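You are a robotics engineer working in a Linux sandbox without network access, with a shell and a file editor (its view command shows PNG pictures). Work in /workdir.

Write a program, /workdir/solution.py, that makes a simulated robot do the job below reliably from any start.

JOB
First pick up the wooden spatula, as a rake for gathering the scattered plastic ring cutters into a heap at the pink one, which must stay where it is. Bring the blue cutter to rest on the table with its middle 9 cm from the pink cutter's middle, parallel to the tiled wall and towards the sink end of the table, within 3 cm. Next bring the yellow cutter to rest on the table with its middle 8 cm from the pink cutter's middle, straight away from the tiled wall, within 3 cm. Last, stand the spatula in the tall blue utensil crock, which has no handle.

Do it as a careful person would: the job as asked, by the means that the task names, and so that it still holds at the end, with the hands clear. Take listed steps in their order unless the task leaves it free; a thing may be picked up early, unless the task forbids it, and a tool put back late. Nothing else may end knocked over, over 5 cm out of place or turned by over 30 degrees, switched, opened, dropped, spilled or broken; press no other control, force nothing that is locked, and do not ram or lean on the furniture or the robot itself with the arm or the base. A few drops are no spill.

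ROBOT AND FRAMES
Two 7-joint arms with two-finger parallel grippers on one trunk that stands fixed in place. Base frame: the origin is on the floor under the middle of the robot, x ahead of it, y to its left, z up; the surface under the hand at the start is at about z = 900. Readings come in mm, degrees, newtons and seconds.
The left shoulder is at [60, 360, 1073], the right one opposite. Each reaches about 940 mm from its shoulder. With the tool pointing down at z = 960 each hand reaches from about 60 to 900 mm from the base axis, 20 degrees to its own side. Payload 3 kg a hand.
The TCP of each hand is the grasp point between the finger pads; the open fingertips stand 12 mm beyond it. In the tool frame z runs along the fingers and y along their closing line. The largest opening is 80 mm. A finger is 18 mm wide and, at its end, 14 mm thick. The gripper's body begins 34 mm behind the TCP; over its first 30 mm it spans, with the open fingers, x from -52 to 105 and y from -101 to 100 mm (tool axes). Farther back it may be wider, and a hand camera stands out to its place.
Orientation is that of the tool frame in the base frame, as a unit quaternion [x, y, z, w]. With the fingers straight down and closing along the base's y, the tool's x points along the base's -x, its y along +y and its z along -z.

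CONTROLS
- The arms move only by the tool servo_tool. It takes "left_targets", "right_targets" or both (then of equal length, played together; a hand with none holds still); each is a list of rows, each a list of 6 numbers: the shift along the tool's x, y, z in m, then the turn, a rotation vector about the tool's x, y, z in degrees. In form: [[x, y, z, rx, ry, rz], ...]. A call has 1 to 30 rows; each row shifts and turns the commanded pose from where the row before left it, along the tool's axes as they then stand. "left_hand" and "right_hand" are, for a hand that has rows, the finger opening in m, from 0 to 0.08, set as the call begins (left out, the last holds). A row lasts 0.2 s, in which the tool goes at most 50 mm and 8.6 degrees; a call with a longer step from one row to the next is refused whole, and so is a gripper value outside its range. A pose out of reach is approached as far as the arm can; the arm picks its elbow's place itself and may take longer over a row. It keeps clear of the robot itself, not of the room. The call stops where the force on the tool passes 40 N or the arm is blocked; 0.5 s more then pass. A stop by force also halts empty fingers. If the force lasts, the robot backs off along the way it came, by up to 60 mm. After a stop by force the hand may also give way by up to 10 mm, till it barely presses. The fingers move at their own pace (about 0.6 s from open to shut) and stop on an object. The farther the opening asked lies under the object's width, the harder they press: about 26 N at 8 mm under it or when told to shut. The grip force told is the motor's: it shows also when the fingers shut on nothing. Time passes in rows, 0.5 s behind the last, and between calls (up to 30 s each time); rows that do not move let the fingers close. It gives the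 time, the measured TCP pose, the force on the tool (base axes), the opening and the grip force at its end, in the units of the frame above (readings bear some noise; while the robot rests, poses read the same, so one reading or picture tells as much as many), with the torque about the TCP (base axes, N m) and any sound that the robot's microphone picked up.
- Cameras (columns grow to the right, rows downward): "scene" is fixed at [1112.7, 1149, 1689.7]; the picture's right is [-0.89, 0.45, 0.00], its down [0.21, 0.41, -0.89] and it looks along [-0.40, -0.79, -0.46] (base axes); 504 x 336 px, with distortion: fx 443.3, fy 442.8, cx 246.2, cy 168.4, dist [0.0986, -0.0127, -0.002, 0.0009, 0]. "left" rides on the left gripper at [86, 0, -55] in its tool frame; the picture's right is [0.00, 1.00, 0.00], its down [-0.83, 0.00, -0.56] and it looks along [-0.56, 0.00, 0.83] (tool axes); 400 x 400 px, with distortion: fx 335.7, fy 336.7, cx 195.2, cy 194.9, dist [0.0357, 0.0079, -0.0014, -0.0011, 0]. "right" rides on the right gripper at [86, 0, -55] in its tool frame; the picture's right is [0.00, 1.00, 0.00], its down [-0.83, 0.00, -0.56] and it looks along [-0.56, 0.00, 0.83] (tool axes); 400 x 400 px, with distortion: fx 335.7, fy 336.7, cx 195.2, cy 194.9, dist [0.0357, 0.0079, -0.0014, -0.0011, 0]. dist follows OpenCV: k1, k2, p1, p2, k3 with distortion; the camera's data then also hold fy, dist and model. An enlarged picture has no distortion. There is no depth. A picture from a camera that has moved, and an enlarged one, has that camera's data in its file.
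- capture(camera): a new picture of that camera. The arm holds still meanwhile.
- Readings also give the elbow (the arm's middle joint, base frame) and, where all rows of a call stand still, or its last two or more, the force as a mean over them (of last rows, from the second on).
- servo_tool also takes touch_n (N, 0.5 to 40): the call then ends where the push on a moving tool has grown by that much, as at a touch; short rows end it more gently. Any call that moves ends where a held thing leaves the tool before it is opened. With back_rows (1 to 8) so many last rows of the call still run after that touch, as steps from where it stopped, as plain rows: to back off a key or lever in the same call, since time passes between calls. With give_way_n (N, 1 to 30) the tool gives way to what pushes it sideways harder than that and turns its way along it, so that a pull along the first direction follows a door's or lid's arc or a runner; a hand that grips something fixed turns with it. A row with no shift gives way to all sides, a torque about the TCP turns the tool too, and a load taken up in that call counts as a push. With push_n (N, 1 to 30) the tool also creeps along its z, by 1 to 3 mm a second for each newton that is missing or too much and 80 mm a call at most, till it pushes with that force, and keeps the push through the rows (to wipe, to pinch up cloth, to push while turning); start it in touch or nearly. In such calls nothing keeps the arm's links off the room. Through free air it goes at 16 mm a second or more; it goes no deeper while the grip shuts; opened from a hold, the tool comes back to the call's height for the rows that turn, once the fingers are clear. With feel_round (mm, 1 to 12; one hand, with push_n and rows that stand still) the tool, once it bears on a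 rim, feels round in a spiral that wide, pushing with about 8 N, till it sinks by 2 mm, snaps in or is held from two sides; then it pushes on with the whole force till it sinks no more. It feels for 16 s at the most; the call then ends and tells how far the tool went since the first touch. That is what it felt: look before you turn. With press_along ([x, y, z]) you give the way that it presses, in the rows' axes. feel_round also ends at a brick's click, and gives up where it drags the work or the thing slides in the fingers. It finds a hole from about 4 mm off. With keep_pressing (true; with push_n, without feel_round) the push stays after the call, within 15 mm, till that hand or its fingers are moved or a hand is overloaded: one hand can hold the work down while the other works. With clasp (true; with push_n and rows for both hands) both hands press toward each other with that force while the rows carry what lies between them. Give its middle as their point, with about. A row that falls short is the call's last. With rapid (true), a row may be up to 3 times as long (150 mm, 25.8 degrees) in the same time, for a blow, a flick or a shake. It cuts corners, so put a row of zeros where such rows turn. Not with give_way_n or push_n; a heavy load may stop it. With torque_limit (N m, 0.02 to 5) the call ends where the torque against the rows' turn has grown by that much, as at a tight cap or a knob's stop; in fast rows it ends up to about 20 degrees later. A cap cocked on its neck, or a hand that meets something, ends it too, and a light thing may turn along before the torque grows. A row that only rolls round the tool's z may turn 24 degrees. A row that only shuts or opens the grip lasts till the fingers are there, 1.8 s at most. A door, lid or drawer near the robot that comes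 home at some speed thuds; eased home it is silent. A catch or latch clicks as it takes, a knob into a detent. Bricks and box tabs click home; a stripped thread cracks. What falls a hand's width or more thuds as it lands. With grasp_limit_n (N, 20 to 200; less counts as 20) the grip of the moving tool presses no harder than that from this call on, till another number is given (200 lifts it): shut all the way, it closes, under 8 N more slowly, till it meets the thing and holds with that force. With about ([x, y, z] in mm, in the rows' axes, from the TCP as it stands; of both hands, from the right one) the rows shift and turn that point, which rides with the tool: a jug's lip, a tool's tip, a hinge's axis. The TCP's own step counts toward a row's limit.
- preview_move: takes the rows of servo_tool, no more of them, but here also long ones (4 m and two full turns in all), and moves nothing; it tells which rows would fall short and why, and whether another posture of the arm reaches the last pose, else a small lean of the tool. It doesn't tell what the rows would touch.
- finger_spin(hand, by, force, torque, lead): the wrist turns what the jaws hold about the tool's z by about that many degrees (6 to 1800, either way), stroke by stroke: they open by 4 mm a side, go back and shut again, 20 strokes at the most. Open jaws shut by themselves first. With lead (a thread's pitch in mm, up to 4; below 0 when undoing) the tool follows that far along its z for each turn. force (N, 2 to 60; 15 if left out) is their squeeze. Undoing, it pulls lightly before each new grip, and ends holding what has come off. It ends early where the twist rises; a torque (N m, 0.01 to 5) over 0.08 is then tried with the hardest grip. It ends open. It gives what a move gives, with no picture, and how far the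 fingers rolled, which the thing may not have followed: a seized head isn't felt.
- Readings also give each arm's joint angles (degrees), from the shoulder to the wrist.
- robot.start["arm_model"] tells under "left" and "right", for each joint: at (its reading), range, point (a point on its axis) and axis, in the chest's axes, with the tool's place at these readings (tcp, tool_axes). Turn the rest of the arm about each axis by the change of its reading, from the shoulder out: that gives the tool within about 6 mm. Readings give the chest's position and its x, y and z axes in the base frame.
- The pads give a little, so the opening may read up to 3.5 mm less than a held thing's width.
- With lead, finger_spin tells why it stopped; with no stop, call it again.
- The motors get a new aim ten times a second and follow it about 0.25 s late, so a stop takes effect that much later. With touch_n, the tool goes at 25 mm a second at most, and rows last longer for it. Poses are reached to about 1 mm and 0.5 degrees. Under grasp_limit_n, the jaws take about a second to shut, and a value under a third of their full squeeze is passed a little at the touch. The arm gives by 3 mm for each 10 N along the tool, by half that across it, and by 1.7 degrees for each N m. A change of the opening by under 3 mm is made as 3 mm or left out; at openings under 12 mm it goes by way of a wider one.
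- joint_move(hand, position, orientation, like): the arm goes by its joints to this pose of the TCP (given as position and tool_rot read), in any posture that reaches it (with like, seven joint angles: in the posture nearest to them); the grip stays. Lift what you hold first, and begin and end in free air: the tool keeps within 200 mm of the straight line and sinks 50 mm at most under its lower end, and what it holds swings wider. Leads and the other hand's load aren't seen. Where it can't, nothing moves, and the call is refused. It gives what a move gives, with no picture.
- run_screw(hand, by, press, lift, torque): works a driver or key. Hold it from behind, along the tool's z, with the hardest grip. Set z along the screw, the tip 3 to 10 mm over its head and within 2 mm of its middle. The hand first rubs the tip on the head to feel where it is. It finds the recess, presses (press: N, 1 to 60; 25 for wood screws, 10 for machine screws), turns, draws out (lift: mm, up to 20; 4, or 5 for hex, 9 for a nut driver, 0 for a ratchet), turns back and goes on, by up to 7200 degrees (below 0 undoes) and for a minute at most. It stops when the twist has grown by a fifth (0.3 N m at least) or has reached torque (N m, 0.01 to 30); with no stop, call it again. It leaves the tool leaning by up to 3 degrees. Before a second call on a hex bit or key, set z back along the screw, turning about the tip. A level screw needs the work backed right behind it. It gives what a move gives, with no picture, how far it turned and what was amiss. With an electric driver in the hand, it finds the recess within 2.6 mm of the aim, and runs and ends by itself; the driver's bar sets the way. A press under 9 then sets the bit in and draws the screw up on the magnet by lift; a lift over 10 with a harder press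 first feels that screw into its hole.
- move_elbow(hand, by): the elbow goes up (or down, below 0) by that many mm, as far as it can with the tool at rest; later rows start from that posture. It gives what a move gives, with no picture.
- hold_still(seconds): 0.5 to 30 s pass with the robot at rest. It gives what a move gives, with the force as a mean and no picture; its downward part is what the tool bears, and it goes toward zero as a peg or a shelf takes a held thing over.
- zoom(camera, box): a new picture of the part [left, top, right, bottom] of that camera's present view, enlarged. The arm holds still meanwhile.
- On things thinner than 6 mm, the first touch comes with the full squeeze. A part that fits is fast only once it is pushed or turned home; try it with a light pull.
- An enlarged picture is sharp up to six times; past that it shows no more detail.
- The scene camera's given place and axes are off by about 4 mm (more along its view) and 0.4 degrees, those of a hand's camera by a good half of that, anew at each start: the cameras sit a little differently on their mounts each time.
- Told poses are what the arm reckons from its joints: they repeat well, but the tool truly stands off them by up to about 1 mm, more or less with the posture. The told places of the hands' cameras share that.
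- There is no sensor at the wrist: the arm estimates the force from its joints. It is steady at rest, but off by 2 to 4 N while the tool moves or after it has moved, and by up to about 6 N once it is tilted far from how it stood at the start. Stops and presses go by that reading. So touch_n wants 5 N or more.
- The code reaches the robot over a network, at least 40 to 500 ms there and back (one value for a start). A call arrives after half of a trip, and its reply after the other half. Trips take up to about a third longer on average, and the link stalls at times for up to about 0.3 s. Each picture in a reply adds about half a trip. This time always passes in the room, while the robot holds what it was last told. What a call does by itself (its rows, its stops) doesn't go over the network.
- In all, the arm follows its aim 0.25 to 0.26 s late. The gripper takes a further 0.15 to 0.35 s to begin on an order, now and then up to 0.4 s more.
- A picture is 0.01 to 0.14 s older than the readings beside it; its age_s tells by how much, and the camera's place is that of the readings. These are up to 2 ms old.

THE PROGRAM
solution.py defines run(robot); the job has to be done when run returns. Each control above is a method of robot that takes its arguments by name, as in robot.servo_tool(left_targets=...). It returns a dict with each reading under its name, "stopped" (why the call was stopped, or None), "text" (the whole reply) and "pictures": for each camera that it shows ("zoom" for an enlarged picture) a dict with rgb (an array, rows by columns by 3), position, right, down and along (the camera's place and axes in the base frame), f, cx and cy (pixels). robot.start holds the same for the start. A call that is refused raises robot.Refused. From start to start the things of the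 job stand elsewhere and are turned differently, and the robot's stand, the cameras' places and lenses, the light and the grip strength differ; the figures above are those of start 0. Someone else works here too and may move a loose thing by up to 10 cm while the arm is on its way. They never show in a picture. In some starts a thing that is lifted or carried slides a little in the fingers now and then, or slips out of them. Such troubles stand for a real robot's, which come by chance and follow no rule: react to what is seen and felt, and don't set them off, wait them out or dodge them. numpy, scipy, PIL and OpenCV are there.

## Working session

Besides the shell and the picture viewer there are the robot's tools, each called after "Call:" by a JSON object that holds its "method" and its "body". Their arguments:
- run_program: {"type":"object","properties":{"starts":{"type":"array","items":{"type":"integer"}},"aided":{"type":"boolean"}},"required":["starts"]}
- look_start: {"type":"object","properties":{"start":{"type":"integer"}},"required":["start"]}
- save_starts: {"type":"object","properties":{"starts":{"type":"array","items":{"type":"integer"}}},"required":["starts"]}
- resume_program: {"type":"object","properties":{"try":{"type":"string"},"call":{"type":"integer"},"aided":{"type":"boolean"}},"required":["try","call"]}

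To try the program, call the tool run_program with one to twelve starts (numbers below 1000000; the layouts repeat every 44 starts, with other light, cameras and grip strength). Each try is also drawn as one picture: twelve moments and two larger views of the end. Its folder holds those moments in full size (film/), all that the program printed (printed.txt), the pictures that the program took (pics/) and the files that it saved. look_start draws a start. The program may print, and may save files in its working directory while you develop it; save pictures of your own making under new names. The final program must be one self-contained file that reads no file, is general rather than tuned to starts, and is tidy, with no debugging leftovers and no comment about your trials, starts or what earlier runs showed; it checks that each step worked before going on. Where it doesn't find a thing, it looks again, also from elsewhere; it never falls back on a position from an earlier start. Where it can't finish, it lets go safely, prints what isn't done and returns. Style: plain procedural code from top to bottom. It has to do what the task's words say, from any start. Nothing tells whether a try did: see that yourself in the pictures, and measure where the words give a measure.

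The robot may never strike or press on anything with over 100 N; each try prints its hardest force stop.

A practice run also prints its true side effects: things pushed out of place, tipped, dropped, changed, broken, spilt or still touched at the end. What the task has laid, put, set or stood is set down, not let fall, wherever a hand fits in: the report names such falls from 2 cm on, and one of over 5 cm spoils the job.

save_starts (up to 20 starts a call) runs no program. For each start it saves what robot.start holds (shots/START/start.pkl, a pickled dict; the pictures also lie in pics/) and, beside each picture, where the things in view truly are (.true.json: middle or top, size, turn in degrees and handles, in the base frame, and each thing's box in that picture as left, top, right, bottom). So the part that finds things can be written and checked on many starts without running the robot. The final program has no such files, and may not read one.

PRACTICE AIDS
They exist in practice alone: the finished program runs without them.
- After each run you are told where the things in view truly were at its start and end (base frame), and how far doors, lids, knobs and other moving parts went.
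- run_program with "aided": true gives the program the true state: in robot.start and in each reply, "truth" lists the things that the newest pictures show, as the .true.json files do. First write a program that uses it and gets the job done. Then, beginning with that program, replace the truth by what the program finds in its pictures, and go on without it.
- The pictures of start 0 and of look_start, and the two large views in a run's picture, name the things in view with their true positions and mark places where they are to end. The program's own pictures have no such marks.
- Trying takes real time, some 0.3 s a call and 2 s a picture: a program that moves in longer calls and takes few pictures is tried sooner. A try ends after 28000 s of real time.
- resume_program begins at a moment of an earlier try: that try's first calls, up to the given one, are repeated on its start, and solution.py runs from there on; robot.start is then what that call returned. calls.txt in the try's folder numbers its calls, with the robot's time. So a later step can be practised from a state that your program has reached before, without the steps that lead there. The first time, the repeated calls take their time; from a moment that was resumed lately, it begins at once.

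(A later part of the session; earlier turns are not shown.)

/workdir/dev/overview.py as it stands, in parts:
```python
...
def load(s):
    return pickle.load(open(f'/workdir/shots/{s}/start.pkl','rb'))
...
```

View /workdir/dev/m.png

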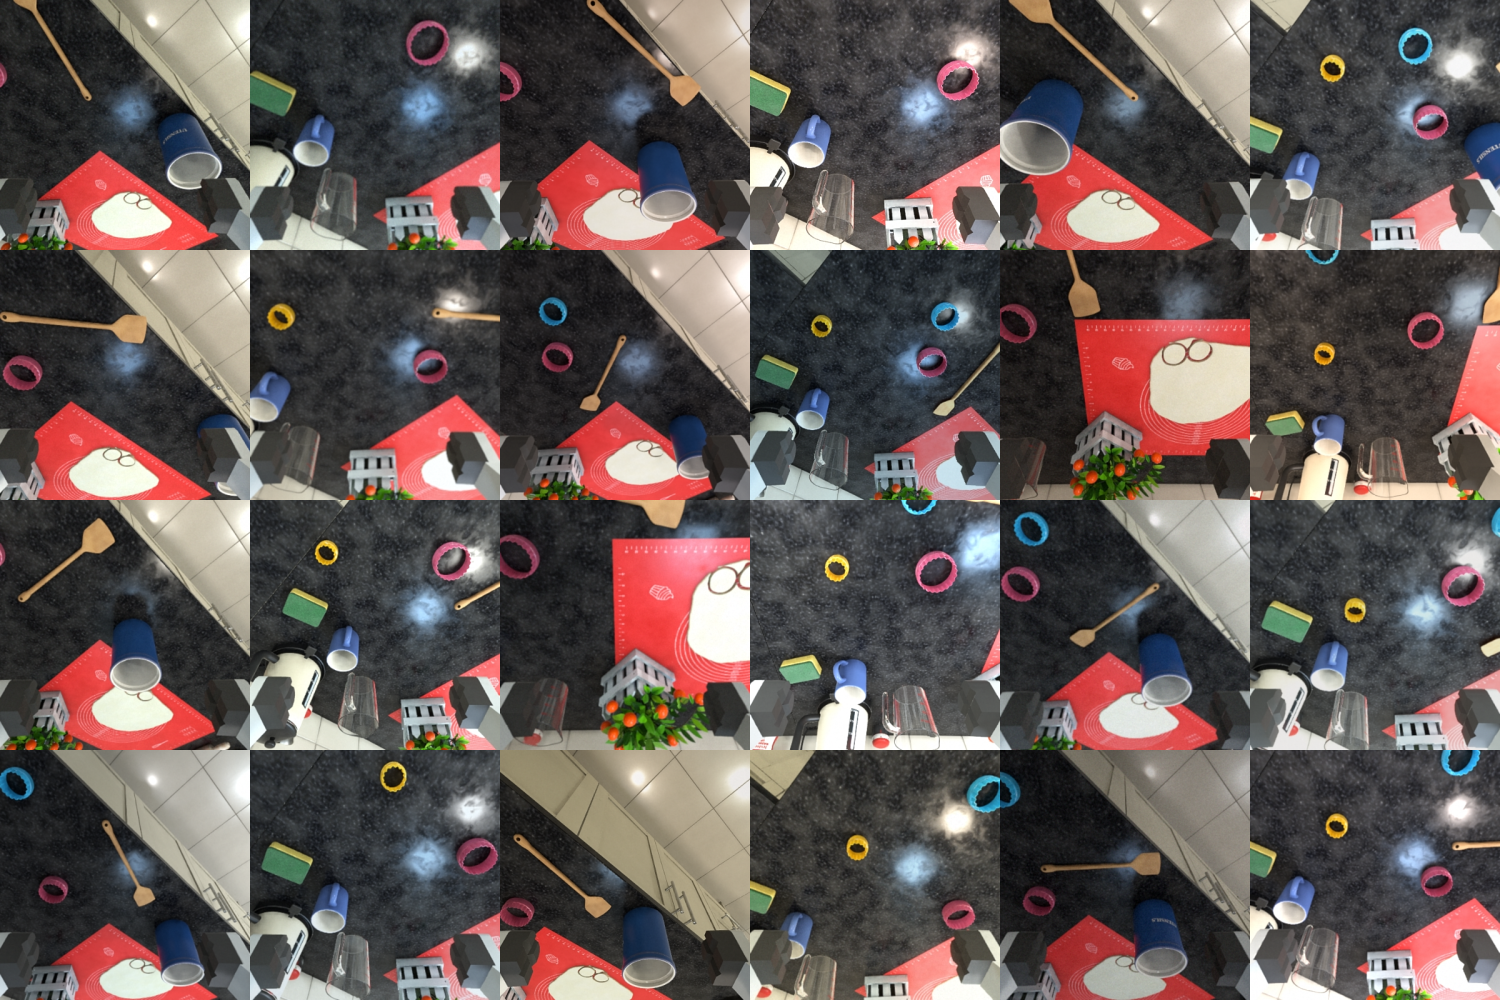

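```bash
cd /workdir; ls; ls dev runs; cat dev/kin.py dev/lib0.py dev/mont.py dev/geo.py dev/overview.py
```

```text
dev
pics
runs
shots
solution.py
start0
dev:
colors.py
ev.py
geo.py
kin.py
layouts.pkl
lib0.py
m.png
mont.py
ov0.png
ov10.png
overview.py

runs:
002_start1
003_start1
004_start1
005_start1
006_start1
006_start133
006_start177
006_start221
006_start45
006_start89
007_start1
007_start133
007_start177
007_start45
007_start89
008_start10
008_start142
008_start186
008_start230
008_start54
008_start98
010_start0
010_start13
010_start15
010_start16
010_start17
010_start18
010_start46
010_start5
010_start7
010_start8
import numpy as np, pickle, time
from scipy.spatial.transform import Rotation as Rot
def turn(axis, deg):
    return Rot.from_rotvec(np.multiply.outer(np.radians(deg), axis)).as_matrix()
def attitude(heading, pitch=0, roll=0):
    return turn([0,0,1],heading)@turn([1,0,0],roll)@turn([0,1,0],180-pitch)
def forward(m, q):
    n=len(q); R=np.tile(np.eye(3),(n,1,1)); t=np.tile(m['chest'],(n,1)); P=[];A=[]
    for j in range(7):
        c,a=m['point'][j],m['axis'][j]
        P.append(R@c+t); A.append(R@a)
        R=R@turn(a,q[:,j]-m['at'][j]); t=P[-1]-R@c
    return R@m['tcp']+t, R@m['tool_axes'].T, np.stack(P,1), np.stack(A,1)
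def inverse(m,p,R,q,iters=40):
    q=np.array(np.broadcast_to(q,(len(p),7)),float)
    lo,hi=m['range'].T
    for it in range(iters):
        p0,R0,P,A=forward(m,q)
        e=np.hstack([(p-p0)/300,Rot.from_matrix(R@R0.transpose(0,2,1)).as_rotvec(),-0.05*np.radians(q[:,2:3])])
        J=np.concatenate([np.cross(A,p0[:,None]-P)/300,A,np.tile(0.05*np.eye(7)[:,2:3],(len(q),1,1))],2)
        d=np.degrees(np.linalg.solve(J@J.transpose(0,2,1)+2e-3*np.eye(7),J@e[...,None])[...,0])
        q+=d/np.maximum(1,np.abs(d).max(1,keepdims=True)/20)
        q[:,6]=(q[:,6]+45+180)%360-180-45
        q[:,:6]=np.clip(q[:,:6],[-160,-95,-60,30,-155,-28],[160,95,60,168,155,175])
    return q,np.linalg.norm(e[:,:6],axis=1)*300
def model(st,hand):
    m={k:np.array(v,float) for k,v in st['arm_model'][hand].items()}
    m['axis']/=np.linalg.norm(m['axis'],axis=1,keepdims=True)
    m['chest']=np.array(st['chest position'])
    return m
if __name__=='__main__':
    np.set_printoptions(precision=0,suppress=True,linewidth=200)
    st=pickle.load(open('shots/1/start.pkl','rb')); m=model(st,'left')
    q=np.array([[27.8, 13.6, 4.6, 128.8, -59.3, 49.0, -53.7],[17.1, 40.2, 7.7, 47.6, -17.3, 124.2, -22.3]])
    print(forward(m,q)[0], 'want 558.5 142.4 915.2; 651.6 187.5 1142.4')
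    L=pickle.load(open('dev/layouts.pkl','rb'))
    seed=[10,10,0,90,0,90,10]
    E=np.array([.766,0,.643]); G=np.array([-7,0,8.4])
    for s,l in L.items():
        e=np.array([np.cos(np.radians(l['syaw'])),np.sin(np.radians(l['syaw']))])
        p=np.array([[*(l['spat']-95*e),z] for z in (917,1000)]); R=np.array([attitude(l['syaw']-180,-40)]*2)
        q,err=inverse(m,p,R,seed)
        print(s,'pick',q[0],err.round(0))
    def paddle(tip,n,side,lean):
        az=np.degrees(np.arctan2(n[1],n[0]))
        R=attitude(az if side>0 else az+180, 50+side*lean)
        return np.array([*tip,908])-R@(G+243*E),R
    for s,l in L.items():
        u,v=l['u'],l['v']
        gb=l['pink']+90*u; gy=l['pink']+80*v; way=l['pink']+190*u+85*v
        o=f'{s:2d} '
        for name,a,b,r in (('B',l['blue'],gb,30),('Y1',l['yellow'],way,24),('Y2',way,gy,24)):
            n=(b-a)/np.linalg.norm(b-a); C=[(sd,ln) for sd in (1,-1) for ln in (-25,-20,-10,0,10,20,30,40,50)]
            PR=[paddle(t,n,sd,ln) for sd,ln in C for t in (a-n*(r+20-min(ln,0)*.5),b-n*r)]
            q,err=inverse(m,np.array([x[0] for x in PR]),np.array([x[1] for x in PR]),seed)
            ok=((err<2)&(q[:,3]>35)&(q[:,5]<170)&(q[:,6]>-200)&(q[:,6]<110)).reshape(-1,2).all(1)
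            o+=f' {name} '+''.join('#' if k else '.' for k in ok[:9])+'|'+''.join('#' if k else '.' for k in ok[9:])
        c=l['crock']; az=np.degrees(np.arctan2(c[1]-360,c[0]-60)); o+='  crock'
        for da in (0,-30,30,-60,60,-90,90):
            n=np.array([np.cos(np.radians(az+da)),np.sin(np.radians(az+da))])
            PR=[]
            for ln in (-10,0,10,20):
                p,R=paddle(c+n*ln*1.2,n,1,ln); PR+=[(p,R),(p-(R@E)*180,R)]
            q,err=inverse(m,np.array([x[0] for x in PR]),np.array([x[1] for x in PR]),seed)
            ok=((err<2)&(q[:,3]>35)&(q[:,5]<170)&(q[:,6]>-200)&(q[:,6]<110)).reshape(-1,2).all(1)
            o+=' '+''.join('#' if k else '.' for k in ok)
        print(o)
import numpy as np, time
from scipy.spatial.transform import Rotation as Rot

def pose(r, hand):
    return np.array(r[hand+'_position'], float), Rot.from_quat(r[hand+'_tool_rot']).as_matrix()

def rows_to(p0, R0, p1, R1, step=40, turn=7):
    rv = Rot.from_matrix(R0.T@R1).as_rotvec()
    n = int(max(1, np.ceil(np.linalg.norm(p1-p0)/step), np.ceil(np.degrees(np.linalg.norm(rv))/turn)))
    rows=[]
    for i in range(n):
        Ri = R0@Rot.from_rotvec(rv*i/n).as_matrix()
        rows.append([*(Ri.T@(p1-p0)/n/1000), *np.degrees(rv/n)])
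    return [[float(v) for v in r] for r in rows]

def down(yaw, pitch=0):
    "heading yaw; pitch>0 points the fingers along the heading"
    return Rot.from_euler('z', yaw, degrees=True).as_matrix()@np.diag([-1.,1,-1])@Rot.from_euler('y', -pitch, degrees=True).as_matrix()

def proj(pic, P):
    d=np.array(P)-pic['position']
    z=d@pic['along']
    return np.array([pic['cx']+pic['f']*(d@pic['right'])/z, pic['cy']+pic['f']*(d@pic['down'])/z])

class B:
    def __init__(s, robot):
        s.robot=robot; s.r=robot.start; s.scene=robot.start.get('pictures',{}).get('scene')
    def go(s, hand, p1, R1=None, step=40, turn=7, **kw):
        p,R=pose(s.r,hand)
        if R1 is None: R1=R
        rows=rows_to(p,R,np.array(p1,float),R1,step,turn)
        for i in range(0,len(rows),30):
            s.r=s.robot.servo_tool(**{hand+'_targets':rows[i:i+30]},**kw)
            if s.r['stopped']: break
        p,R=pose(s.r,hand)
        print('go',hand,np.round(p1),'err',np.round(p-p1,1),round(np.degrees(Rot.from_matrix(R.T@R1).magnitude()),1),'q',s.r[hand+'_joint angles'],'F',s.r[hand+'_contact_force'],'w',s.r[hand+'_gripper_width'],s.r[hand+'_grip_force'],s.r['stopped'])
        return s.r
    def cam(s, cam):
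        if cam=='scene': return s.scene
        p,R=pose(s.r,cam); pic=dict(s.robot.start['pictures'][cam])
        pic.update(position=p+R@[86,0,-55], right=R@[0,1,0], down=R@[-.83,0,-.56], along=R@[-.56,0,.83])
        return pic
    def zoom(s, cam, P, mm):
        pic=s.cam(cam); c=proj(pic,P); h=mm*pic['f']/((np.array(P)-pic['position'])@pic['along'])
        a=1.5 if cam=='scene' else 1
        try:
            return s.robot.zoom(camera=cam, box=[float(c[0]-h*a),float(c[1]-h),float(c[0]+h*a),float(c[1]+h)])
        except s.robot.Refused as e: print('refused',e)
import sys, cv2, numpy as np, os
def mont(files, out, cols=3, h=400, w=504):
    ims=[]
    for f in files:
        i=cv2.imread(f) if isinstance(f,str) else f
        s=min(h/i.shape[0], w/i.shape[1])
        i=cv2.resize(i,None,fx=s,fy=s,interpolation=cv2.INTER_AREA if s<1 else cv2.INTER_CUBIC)
        c=np.zeros((h,w,3),np.uint8); c[:i.shape[0],:i.shape[1]]=i[:h,:w]
        if isinstance(f,str): cv2.putText(c,os.path.basename(f),(3,14),0,0.5,(255,0,255),1)
        ims.append(c)
    while len(ims)%cols: ims.append(ims[0]*0)
    cv2.imwrite(out,np.vstack([np.hstack(ims[i:i+cols]) for i in range(0,len(ims),cols)]))
if __name__=='__main__':
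    mont(sys.argv[5:], sys.argv[1], int(sys.argv[2]), int(sys.argv[3]), int(sys.argv[4]))
import sys; sys.path.insert(0,'/workdir/dev')
from overview import *
def rays(pic, px):
    px=np.asarray(px,float).reshape(-1,2)
    K=np.array([[pic['f'],0,pic['cx']],[0,pic.get('fy',pic['f']),pic['cy']],[0,0,1]])
    n=cv2.undistortPoints(px[:,None],K,np.array(pic.get('dist',np.zeros(5)),float))[:,0]
    return n[:,:1]*pic['right']+n[:,1:]*pic['down']+pic['along']
def plane(pic,px,z):
    d=rays(pic,px); return pic['position']+d*((z-pic['position'][2])/d[:,2:])
def blobs(pic,lo,hi):
    hsv=cv2.cvtColor(pic['rgb'],cv2.COLOR_RGB2HSV)
    m=cv2.inRange(hsv,lo,hi)
    m=cv2.morphologyEx(m,cv2.MORPH_CLOSE,np.ones((3,3)))
    n,l,st,c=cv2.connectedComponentsWithStats(m)
    i=1+np.argmax(st[1:,4])
    return st[i,:2]+st[i,2:4]/2-.5
L={}
for s in range(20):
    T=truth(s); d=load(s); pic=d['pictures']['scene']
    p=plane(pic,blobs(pic,(155,90,50),(172,255,255)),917)[0,:2]
    e=None
    if 'large dough cutter' in T:
        e=np.round(p-T['large dough cutter']['centre'][:2]); p=np.array(T['large dough cutter']['centre'][:2])
    tb=T['table right end']; a=np.radians(tb['yaw']); u=np.array([np.cos(a),np.sin(a)]); v=np.array([u[1],-u[0]])
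    F=np.array([u,v]); o=np.array(tb['top'][:2])
    g=lambda n: np.array(T[n]['centre'][:2])
    L[s]=dict(pink=p,blue=g('round dough cutter'),yellow=g('small dough cutter'),crock=g('utensil crock'),spat=g('wooden spatula'),syaw=T['wooden spatula']['yaw'],u=u,v=v,table=o)
    print(s,tb['yaw'],'pink',np.round(p),e,'in table',np.round(F@(p-o)),'blue',np.round(F@(g('round dough cutter')-p)),'yellow',np.round(F@(g('small dough cutter')-p)),'crock',np.round(F@(g('utensil crock')-p)),'spat',np.round(F@(g('wooden spatula')-p)),(T['wooden spatula']['yaw']-tb['yaw'])%360, 'ydist',round(np.linalg.norm(g('small dough cutter')-[60,360])), 'cd',round(np.linalg.norm(g('utensil crock')-[60,360])), 'mug',[np.round(F@(g(n)-o)) for n in ('mug','sponge','kettle lid') if n in T])
pickle.dump(L,open('dev/layouts.pkl','wb'))
import pickle, json, numpy as np, cv2, sys
def load(s):
    return pickle.load(open(f'/workdir/shots/{s}/start.pkl','rb'))
def truth(s):
    return {t['name']:t for t in json.load(open(f'/workdir/shots/{s}/pics/000_scene.true.json'))['things']}
if __name__=='__main__':
    for s in range(20):
        T=truth(s); d=load(s)
        o=f'{s:2d} '
        for n in ['wooden spatula','large dough cutter','round dough cutter','small dough cutter','utensil crock']:
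            t=T.get(n)
            o+=f"{n[:5]} {t['centre'][:2] if t else None} {t['size'] if t else None} {t['yaw'] if t and n[0]=='w' else ''} | "
        print(o)
        print('    ',[(k,v.get('top'),v.get('size'),v.get('yaw')) for k,v in T.items() if 'table' in k], np.round(d['pictures']['scene']['position']), [k for k in T if 'table' not in k and 'cutter' not in k])
    for k in range(0,20,10):
        ims=[load(s)['pictures']['scene']['rgb'] for s in range(k,k+10)]
        ims=[cv2.putText(np.ascontiguousarray(i.copy()),str(k+j),(5,25),0,1,(255,0,255),2) for j,i in enumerate(ims)]
        ims+= [ims[0]*0]*2
        M=np.vstack([np.hstack(ims[i:i+3]) for i in range(0,12,3)])
        cv2.imwrite(f'dev/ov{k}.png',M[...,::-1])
```

```bash
cd /workdir; cat solution.py; ls runs/010_start0 runs/010_start0/pics; cat runs/010_start0/calls.txt | head -40
```

```text
import numpy as np, time
from scipy.spatial.transform import Rotation as Rot

def pose(r, hand):
    return np.array(r[hand+'_position'], float), Rot.from_quat(r[hand+'_tool_rot']).as_matrix()

def rows_to(p0, R0, p1, R1, step=40, turn=7):
    rv = Rot.from_matrix(R0.T@R1).as_rotvec()
    n = int(max(1, np.ceil(np.linalg.norm(p1-p0)/step), np.ceil(np.degrees(np.linalg.norm(rv))/turn)))
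    rows=[]
    for i in range(n):
        Ri = R0@Rot.from_rotvec(rv*i/n).as_matrix()
        rows.append([*(Ri.T@(p1-p0)/n/1000), *np.degrees(rv/n)])
    return [[float(v) for v in r] for r in rows]

def down(yaw, pitch=0):
    "heading yaw; pitch>0 points the fingers along the heading"
    return Rot.from_euler('z', yaw, degrees=True).as_matrix()@np.diag([-1.,1,-1])@Rot.from_euler('y', -pitch, degrees=True).as_matrix()

def proj(pic, P):
    d=np.array(P)-pic['position']
    z=d@pic['along']
    return np.array([pic['cx']+pic['f']*(d@pic['right'])/z, pic['cy']+pic['f']*(d@pic['down'])/z])

class B:
    def __init__(s, robot):
        s.robot=robot; s.r=robot.start; s.scene=robot.start.get('pictures',{}).get('scene')
    def go(s, hand, p1, R1=None, step=40, turn=7, **kw):
        p,R=pose(s.r,hand)
        if R1 is None: R1=R
        rows=rows_to(p,R,np.array(p1,float),R1,step,turn)
        for i in range(0,len(rows),30):
            s.r=s.robot.servo_tool(**{hand+'_targets':rows[i:i+30]},**kw)
            if s.r['stopped']: break
        p,R=pose(s.r,hand)
        print('go',hand,np.round(p1),'err',np.round(p-p1,1),round(np.degrees(Rot.from_matrix(R.T@R1).magnitude()),1),'q',s.r[hand+'_joint angles'],'F',s.r[hand+'_contact_force'],'w',s.r[hand+'_gripper_width'],s.r[hand+'_grip_force'],s.r['stopped'])
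        return s.r
    def cam(s, cam):
        if cam=='scene': return s.scene
        p,R=pose(s.r,cam); pic=dict(s.robot.start['pictures'][cam])
        pic.update(position=p+R@[86,0,-55], right=R@[0,1,0], down=R@[-.83,0,-.56], along=R@[-.56,0,.83])
        return pic
    def zoom(s, cam, P, mm):
        pic=s.cam(cam); c=proj(pic,P); h=mm*pic['f']/((np.array(P)-pic['position'])@pic['along'])
        a=1.5 if cam=='scene' else 1
        try:
            return s.robot.zoom(camera=cam, box=[float(c[0]-h*a),float(c[1]-h),float(c[0]+h*a),float(c[1]+h)])
        except s.robot.Refused as e: print('refused',e)
import sys, builtins, pickle
LOG=open('log.txt','w')
def print(*a): builtins.print(*a,file=LOG,flush=True)
def run(robot):
    b=B(robot)
    D={'start':robot.start,'pics':[]}
    def both(pl,Rl,pr,Rr):
        a=rows_to(*pose(b.r,'left'),np.array(pl,float),Rl); c=rows_to(*pose(b.r,'right'),np.array(pr,float),Rr)
        n=max(len(a),len(c)); a+=[[0]*6]*(n-len(a)); c+=[[0]*6]*(n-len(c))
        b.r=robot.servo_tool(left_targets=a,right_targets=c); print(b.r['text'])
    def cap(tag,c):
        r=robot.capture(camera=c); D['pics'].append((tag,c,r['pictures'][c],r['truth']))
    both([400,280,1400],down(20,30),[400,-280,1400],down(-20,30))
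    cap('wall','left'); cap('wall','right')
    both([330,260,1400],down(0,-8),[330,-260,1400],down(0,-8))
    cap('near','left'); cap('near','right')
    both([520,240,1350],down(0,-25),[520,-220,1350],down(0,-25))
    cap('top','left'); cap('top','right')
    b.go('right',[380,-520,1330],down(55,10))
    cap('side','right')
    z=b.zoom('scene',[580,-30,920],200)
    if z: D['pics'].append(('zoom','scene',z['pictures']['zoom'],z['truth']))
    pickle.dump(D,open('survey.pkl','wb'))
runs/010_start0:
calls.txt
film
film.png
log.txt
pics
printed.txt
solution.py
survey.pkl

runs/010_start0/pics:
000_left.json
000_left.png
000_right.json
000_right.png
000_scene.json
000_scene.png
002_left.json
002_left.png
003_right.json
003_right.png
006_left.json
006_left.png
007_right.json
007_right.png
009_left.json
009_left.png
010_right.json
010_right.png
013_right.json
013_right.png
014_zoom.json
014_zoom.png
1 2.5 s servo_tool
2 2.6 s capture
3 2.7 s capture
4 5.5 s servo_tool
5 5.6 s capture
6 5.7 s capture
7 7.8 s servo_tool
8 7.8 s capture
9 8.0 s capture
10 10.6 s servo_tool
11 10.7 s capture
12 10.8 s zoom
```

```bash
cd /workdir; python3 dev/mont.py dev/m1.png 4 400 500 runs/010_start0/pics/{000_scene,002_left,003_right,006_left,007_right,009_left,010_right,013_right,014_zoom,000_left,000_right}.png; python3 dev/mont.py dev/m2.png 4 400 500 runs/010_start15/pics/{000_scene,002_left,003_right,006_left,007_right,009_left,010_right,013_right,014_zoom,000_left,000_right}.png
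```

```text
[ WARN:0@0.030] global loadsave.cpp:275 findDecoder imread_('runs/010_start15/pics/006_left.png'): can't open/read file: check file path/integrity
Traceback (most recent call last):
  File "/workdir/dev/mont.py", line 14, in <module>
    mont(sys.argv[5:], sys.argv[1], int(sys.argv[2]), int(sys.argv[3]), int(sys.argv[4]))
    ~~~~^^^^^^^^^^^^^^^^^^^^^^^^^^^^^^^^^^^^^^^^^^^^^^^^^^^^^^^^^^^^^^^^^^^^^^^^^^^^^^^^^
  File "/workdir/dev/mont.py", line 6, in mont
    s=min(h/i.shape[0], w/i.shape[1])
            ^^^^^^^
AttributeError: 'NoneType' object has no attribute 'shape'
```

View /workdir/dev/m1.png

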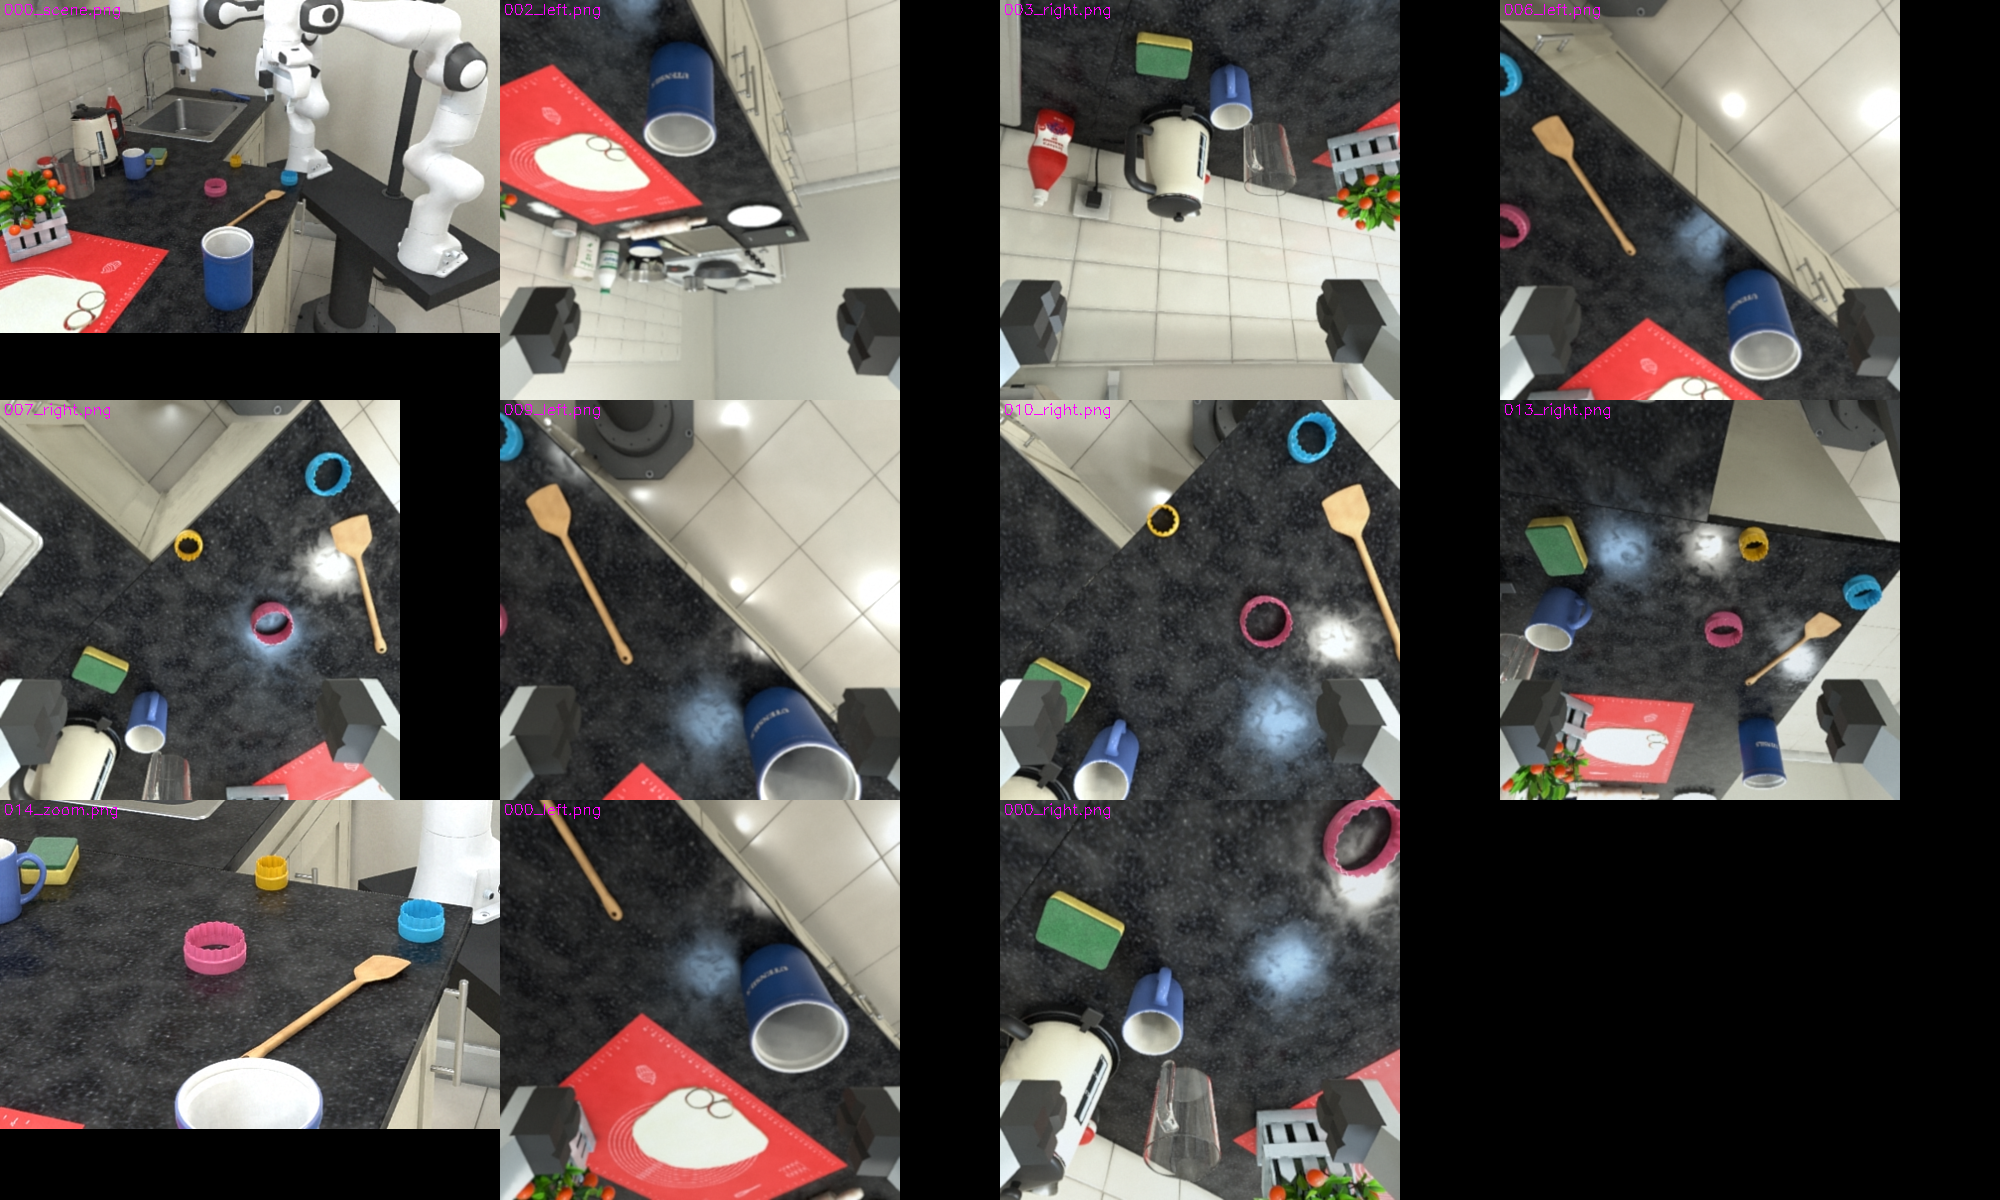

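View /workdir/dev/m2.png

```text
The path /workdir/dev/m2.png does not exist. Please provide a valid path.
```

```bash
cd /workdir; python3 dev/mont.py dev/m2.png 4 400 450 $(ls runs/010_start15/pics/*.png)
```

```text
(no output)
```

View /workdir/dev/m2.png

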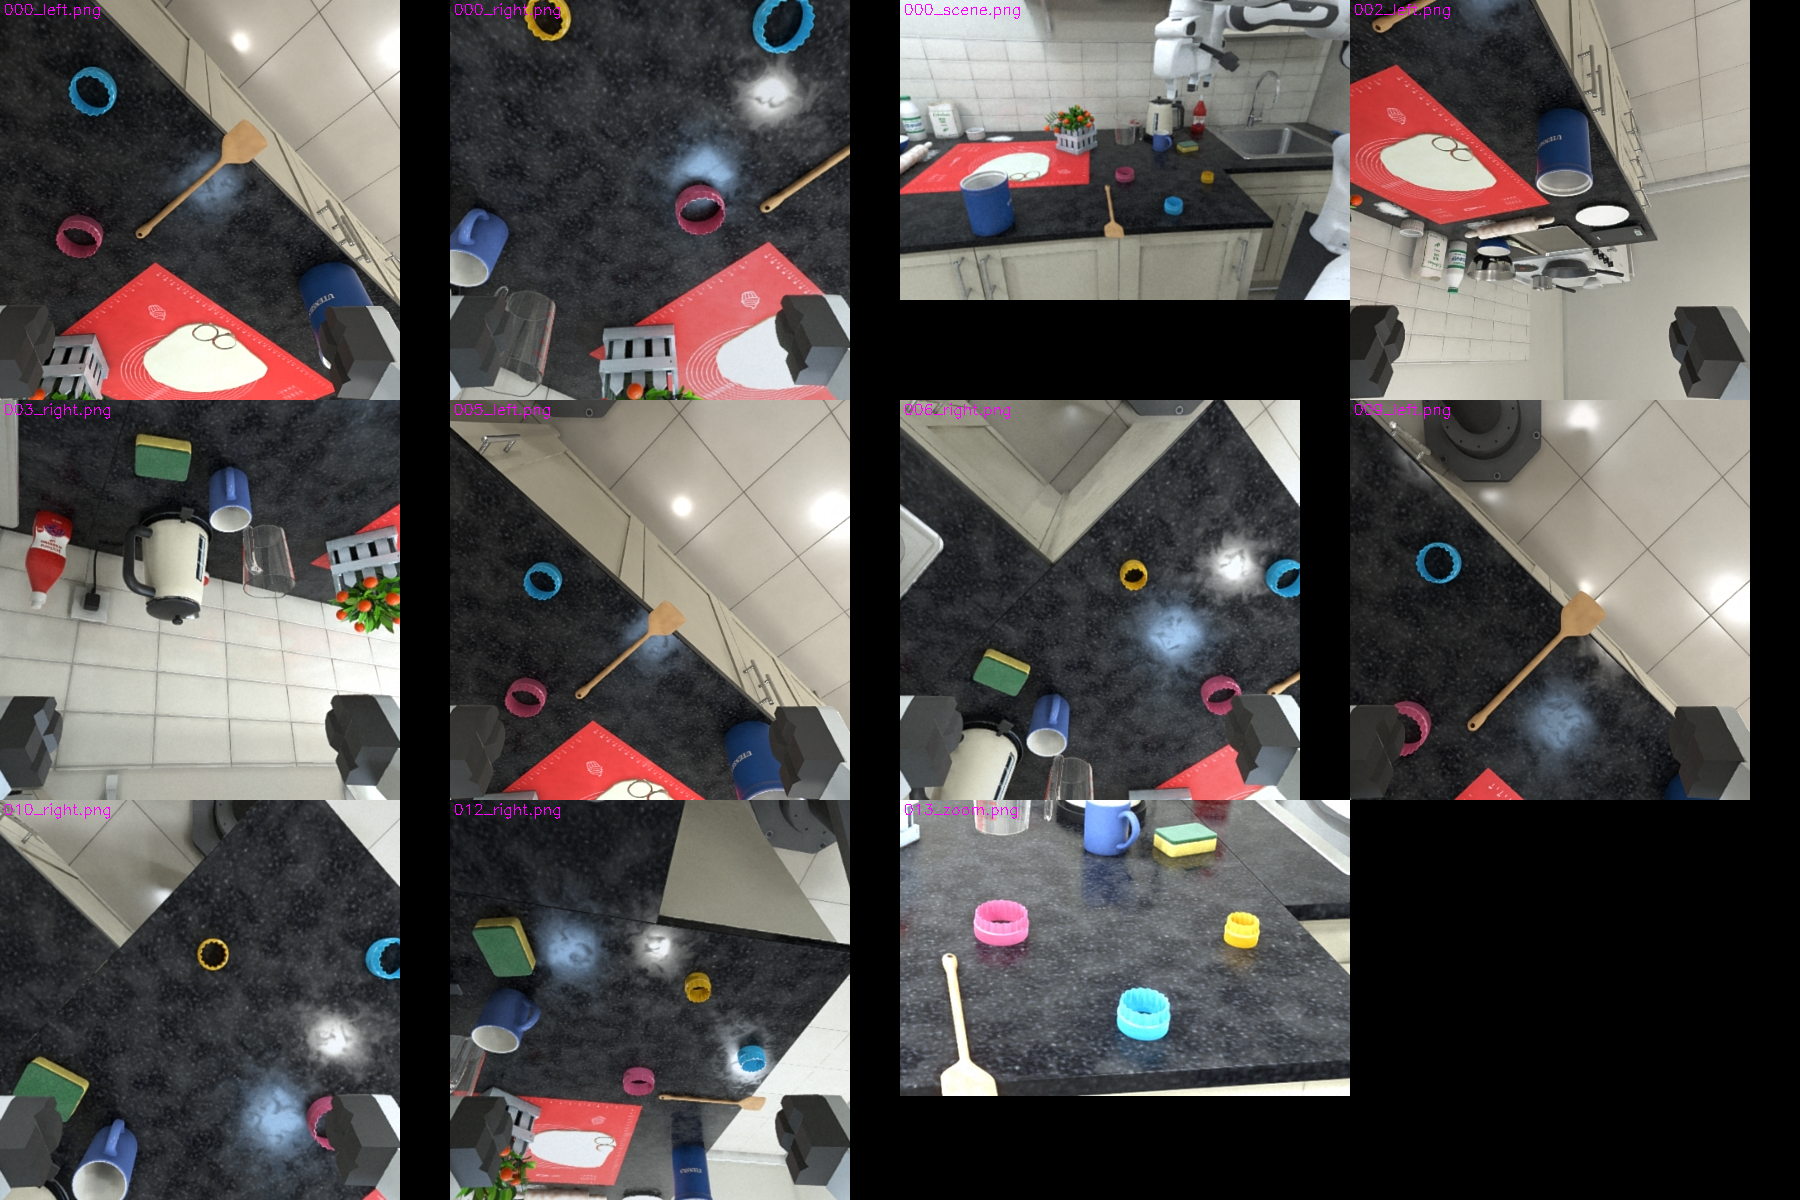

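```bash
cd /workdir; cat > dev/data.py <<'EOF'
import pickle, glob, numpy as np, cv2, json
def surveys():
    for d in sorted(glob.glob('/workdir/runs/010_start*'), key=lambda s:int(s.split('start')[1])):
        D=pickle.load(open(d+'/survey.pkl','rb')); st=D['start']
        T={t['name']:t for t in st['truth']}
        for p in D['pics']: T.update({t['name']:t for t in p[3]})
        pics=[('start',c,st['pictures'][c]) for c in ('left','right','scene')]+[p[:3] for p in D['pics']]
        yield int(d.split('start')[1]), T, pics
def shots():
    for s in list(range(20))+list(range(44,64)):
        st=pickle.load(open(f'/workdir/shots/{s}/start.pkl','rb')); T={}
        for c in ('scene','left','right'):
            T.update({t['name']:t for t in json.load(open(f'/workdir/shots/{s}/pics/000_{c}.true.json'))['things']})
        yield s,T,[('start',c,st['pictures'][c]) for c in ('left','right','scene')]
def project(pic,P):
    d=np.asarray(P,float)-pic['position']
    z=d@pic['along']; x=d@pic['right']/z; y=d@pic['down']/z
    k1,k2=pic.get('dist',[0,0])[:2]; r=x*x+y*y; g=1+k1*r+k2*r*r
    return np.stack([pic['cx']+pic['f']*x*g,pic['cy']+pic.get('fy',pic['f'])*y*g],-1)
EOF
cat > dev/col2.py <<'EOF'
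import sys; sys.path.insert(0,'/workdir/dev')
from data import *
import itertools
def wb(rgb):
    im=cv2.GaussianBlur(rgb.astype(np.float32),(0,0),0.8)
    c=cv2.blur(im,(5,5))[::4,::4].reshape(-1,3)
    g=c[(c.max(1)<120)&(c.min(1)>20)&(c.min(1)>0.6*c.max(1))]
    k=np.median(g/g.mean(1,keepdims=True),0)
    return im/k,k
plot=np.full((900,1500,3),255,np.uint8)
def put(hsv,col):
    for h,s,v in hsv:
        cv2.circle(plot,(int(((h+60)%360)*5),int(899-s*899)),1,col,-1)
rng=np.random.default_rng(0)
for s,T,pics in itertools.chain(surveys(),shots()):
    for tag,c,p in pics:
        if c=='scene': continue
        im,k=wb(p['rgb']); hsv=cv2.cvtColor(im/255,cv2.COLOR_RGB2HSV)
        a=hsv[rng.integers(0,400,600),rng.integers(0,400,600)]; a=a[a[:,2]>0.3]; put(a,(170,170,170))
for s,T,pics in itertools.chain(surveys(),shots()):
    for tag,c,p in pics:
        if c=='scene': continue
        im,k=wb(p['rgb']); hsv=cv2.cvtColor(im/255,cv2.COLOR_RGB2HSV)
        def at(P):
            x=project(p,P); x=x[(x[:,0]>2)&(x[:,0]<397)&(x[:,1]>2)&(x[:,1]<275)].round().astype(int); return hsv[x[:,1],x[:,0]]
        t=T['wooden spatula']; e=np.array([np.cos(np.radians(t['yaw'])),np.sin(np.radians(t['yaw'])),0])
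        put(at(np.array(t['centre'])+np.outer(np.linspace(-120,135,20),e)),(0,80,160))
        for n,r,col in (('large dough cutter',37,(200,0,255)),('round dough cutter',28,(255,180,0)),('small dough cutter',21,(0,200,200))):
            if n in T:
                a=np.linspace(0,6.28,12); put(at(np.array(T[n]['centre'])+np.stack([r*np.cos(a),r*np.sin(a),0*a],1)),col)
        cc=np.array(T['utensil crock']['centre']); d=np.array(p['position'])-cc; a0=np.arctan2(d[1],d[0]); a=a0+np.linspace(-1,1,10)
        if np.hypot(*d[:2])>120: put(at(cc+np.stack([60*np.cos(a),60*np.sin(a),0*a-30],1)),(160,0,0))
for h in range(-60,240,10): cv2.putText(plot,str(h),((h+60)*5,12),0,0.4,(0,0,0),1); cv2.line(plot,((h+60)*5,15),((h+60)*5,25),(0,0,0))
for s in range(1,10): cv2.putText(plot,f'.{s}',(0,899-s*90),0,0.4,(0,0,0),1); cv2.line(plot,(20,899-s*90),(1500,899-s*90),(220,220,220))
cv2.imwrite('dev/m.png',plot)
EOF
python3 dev/col2.py
```

```text
(no output)
```

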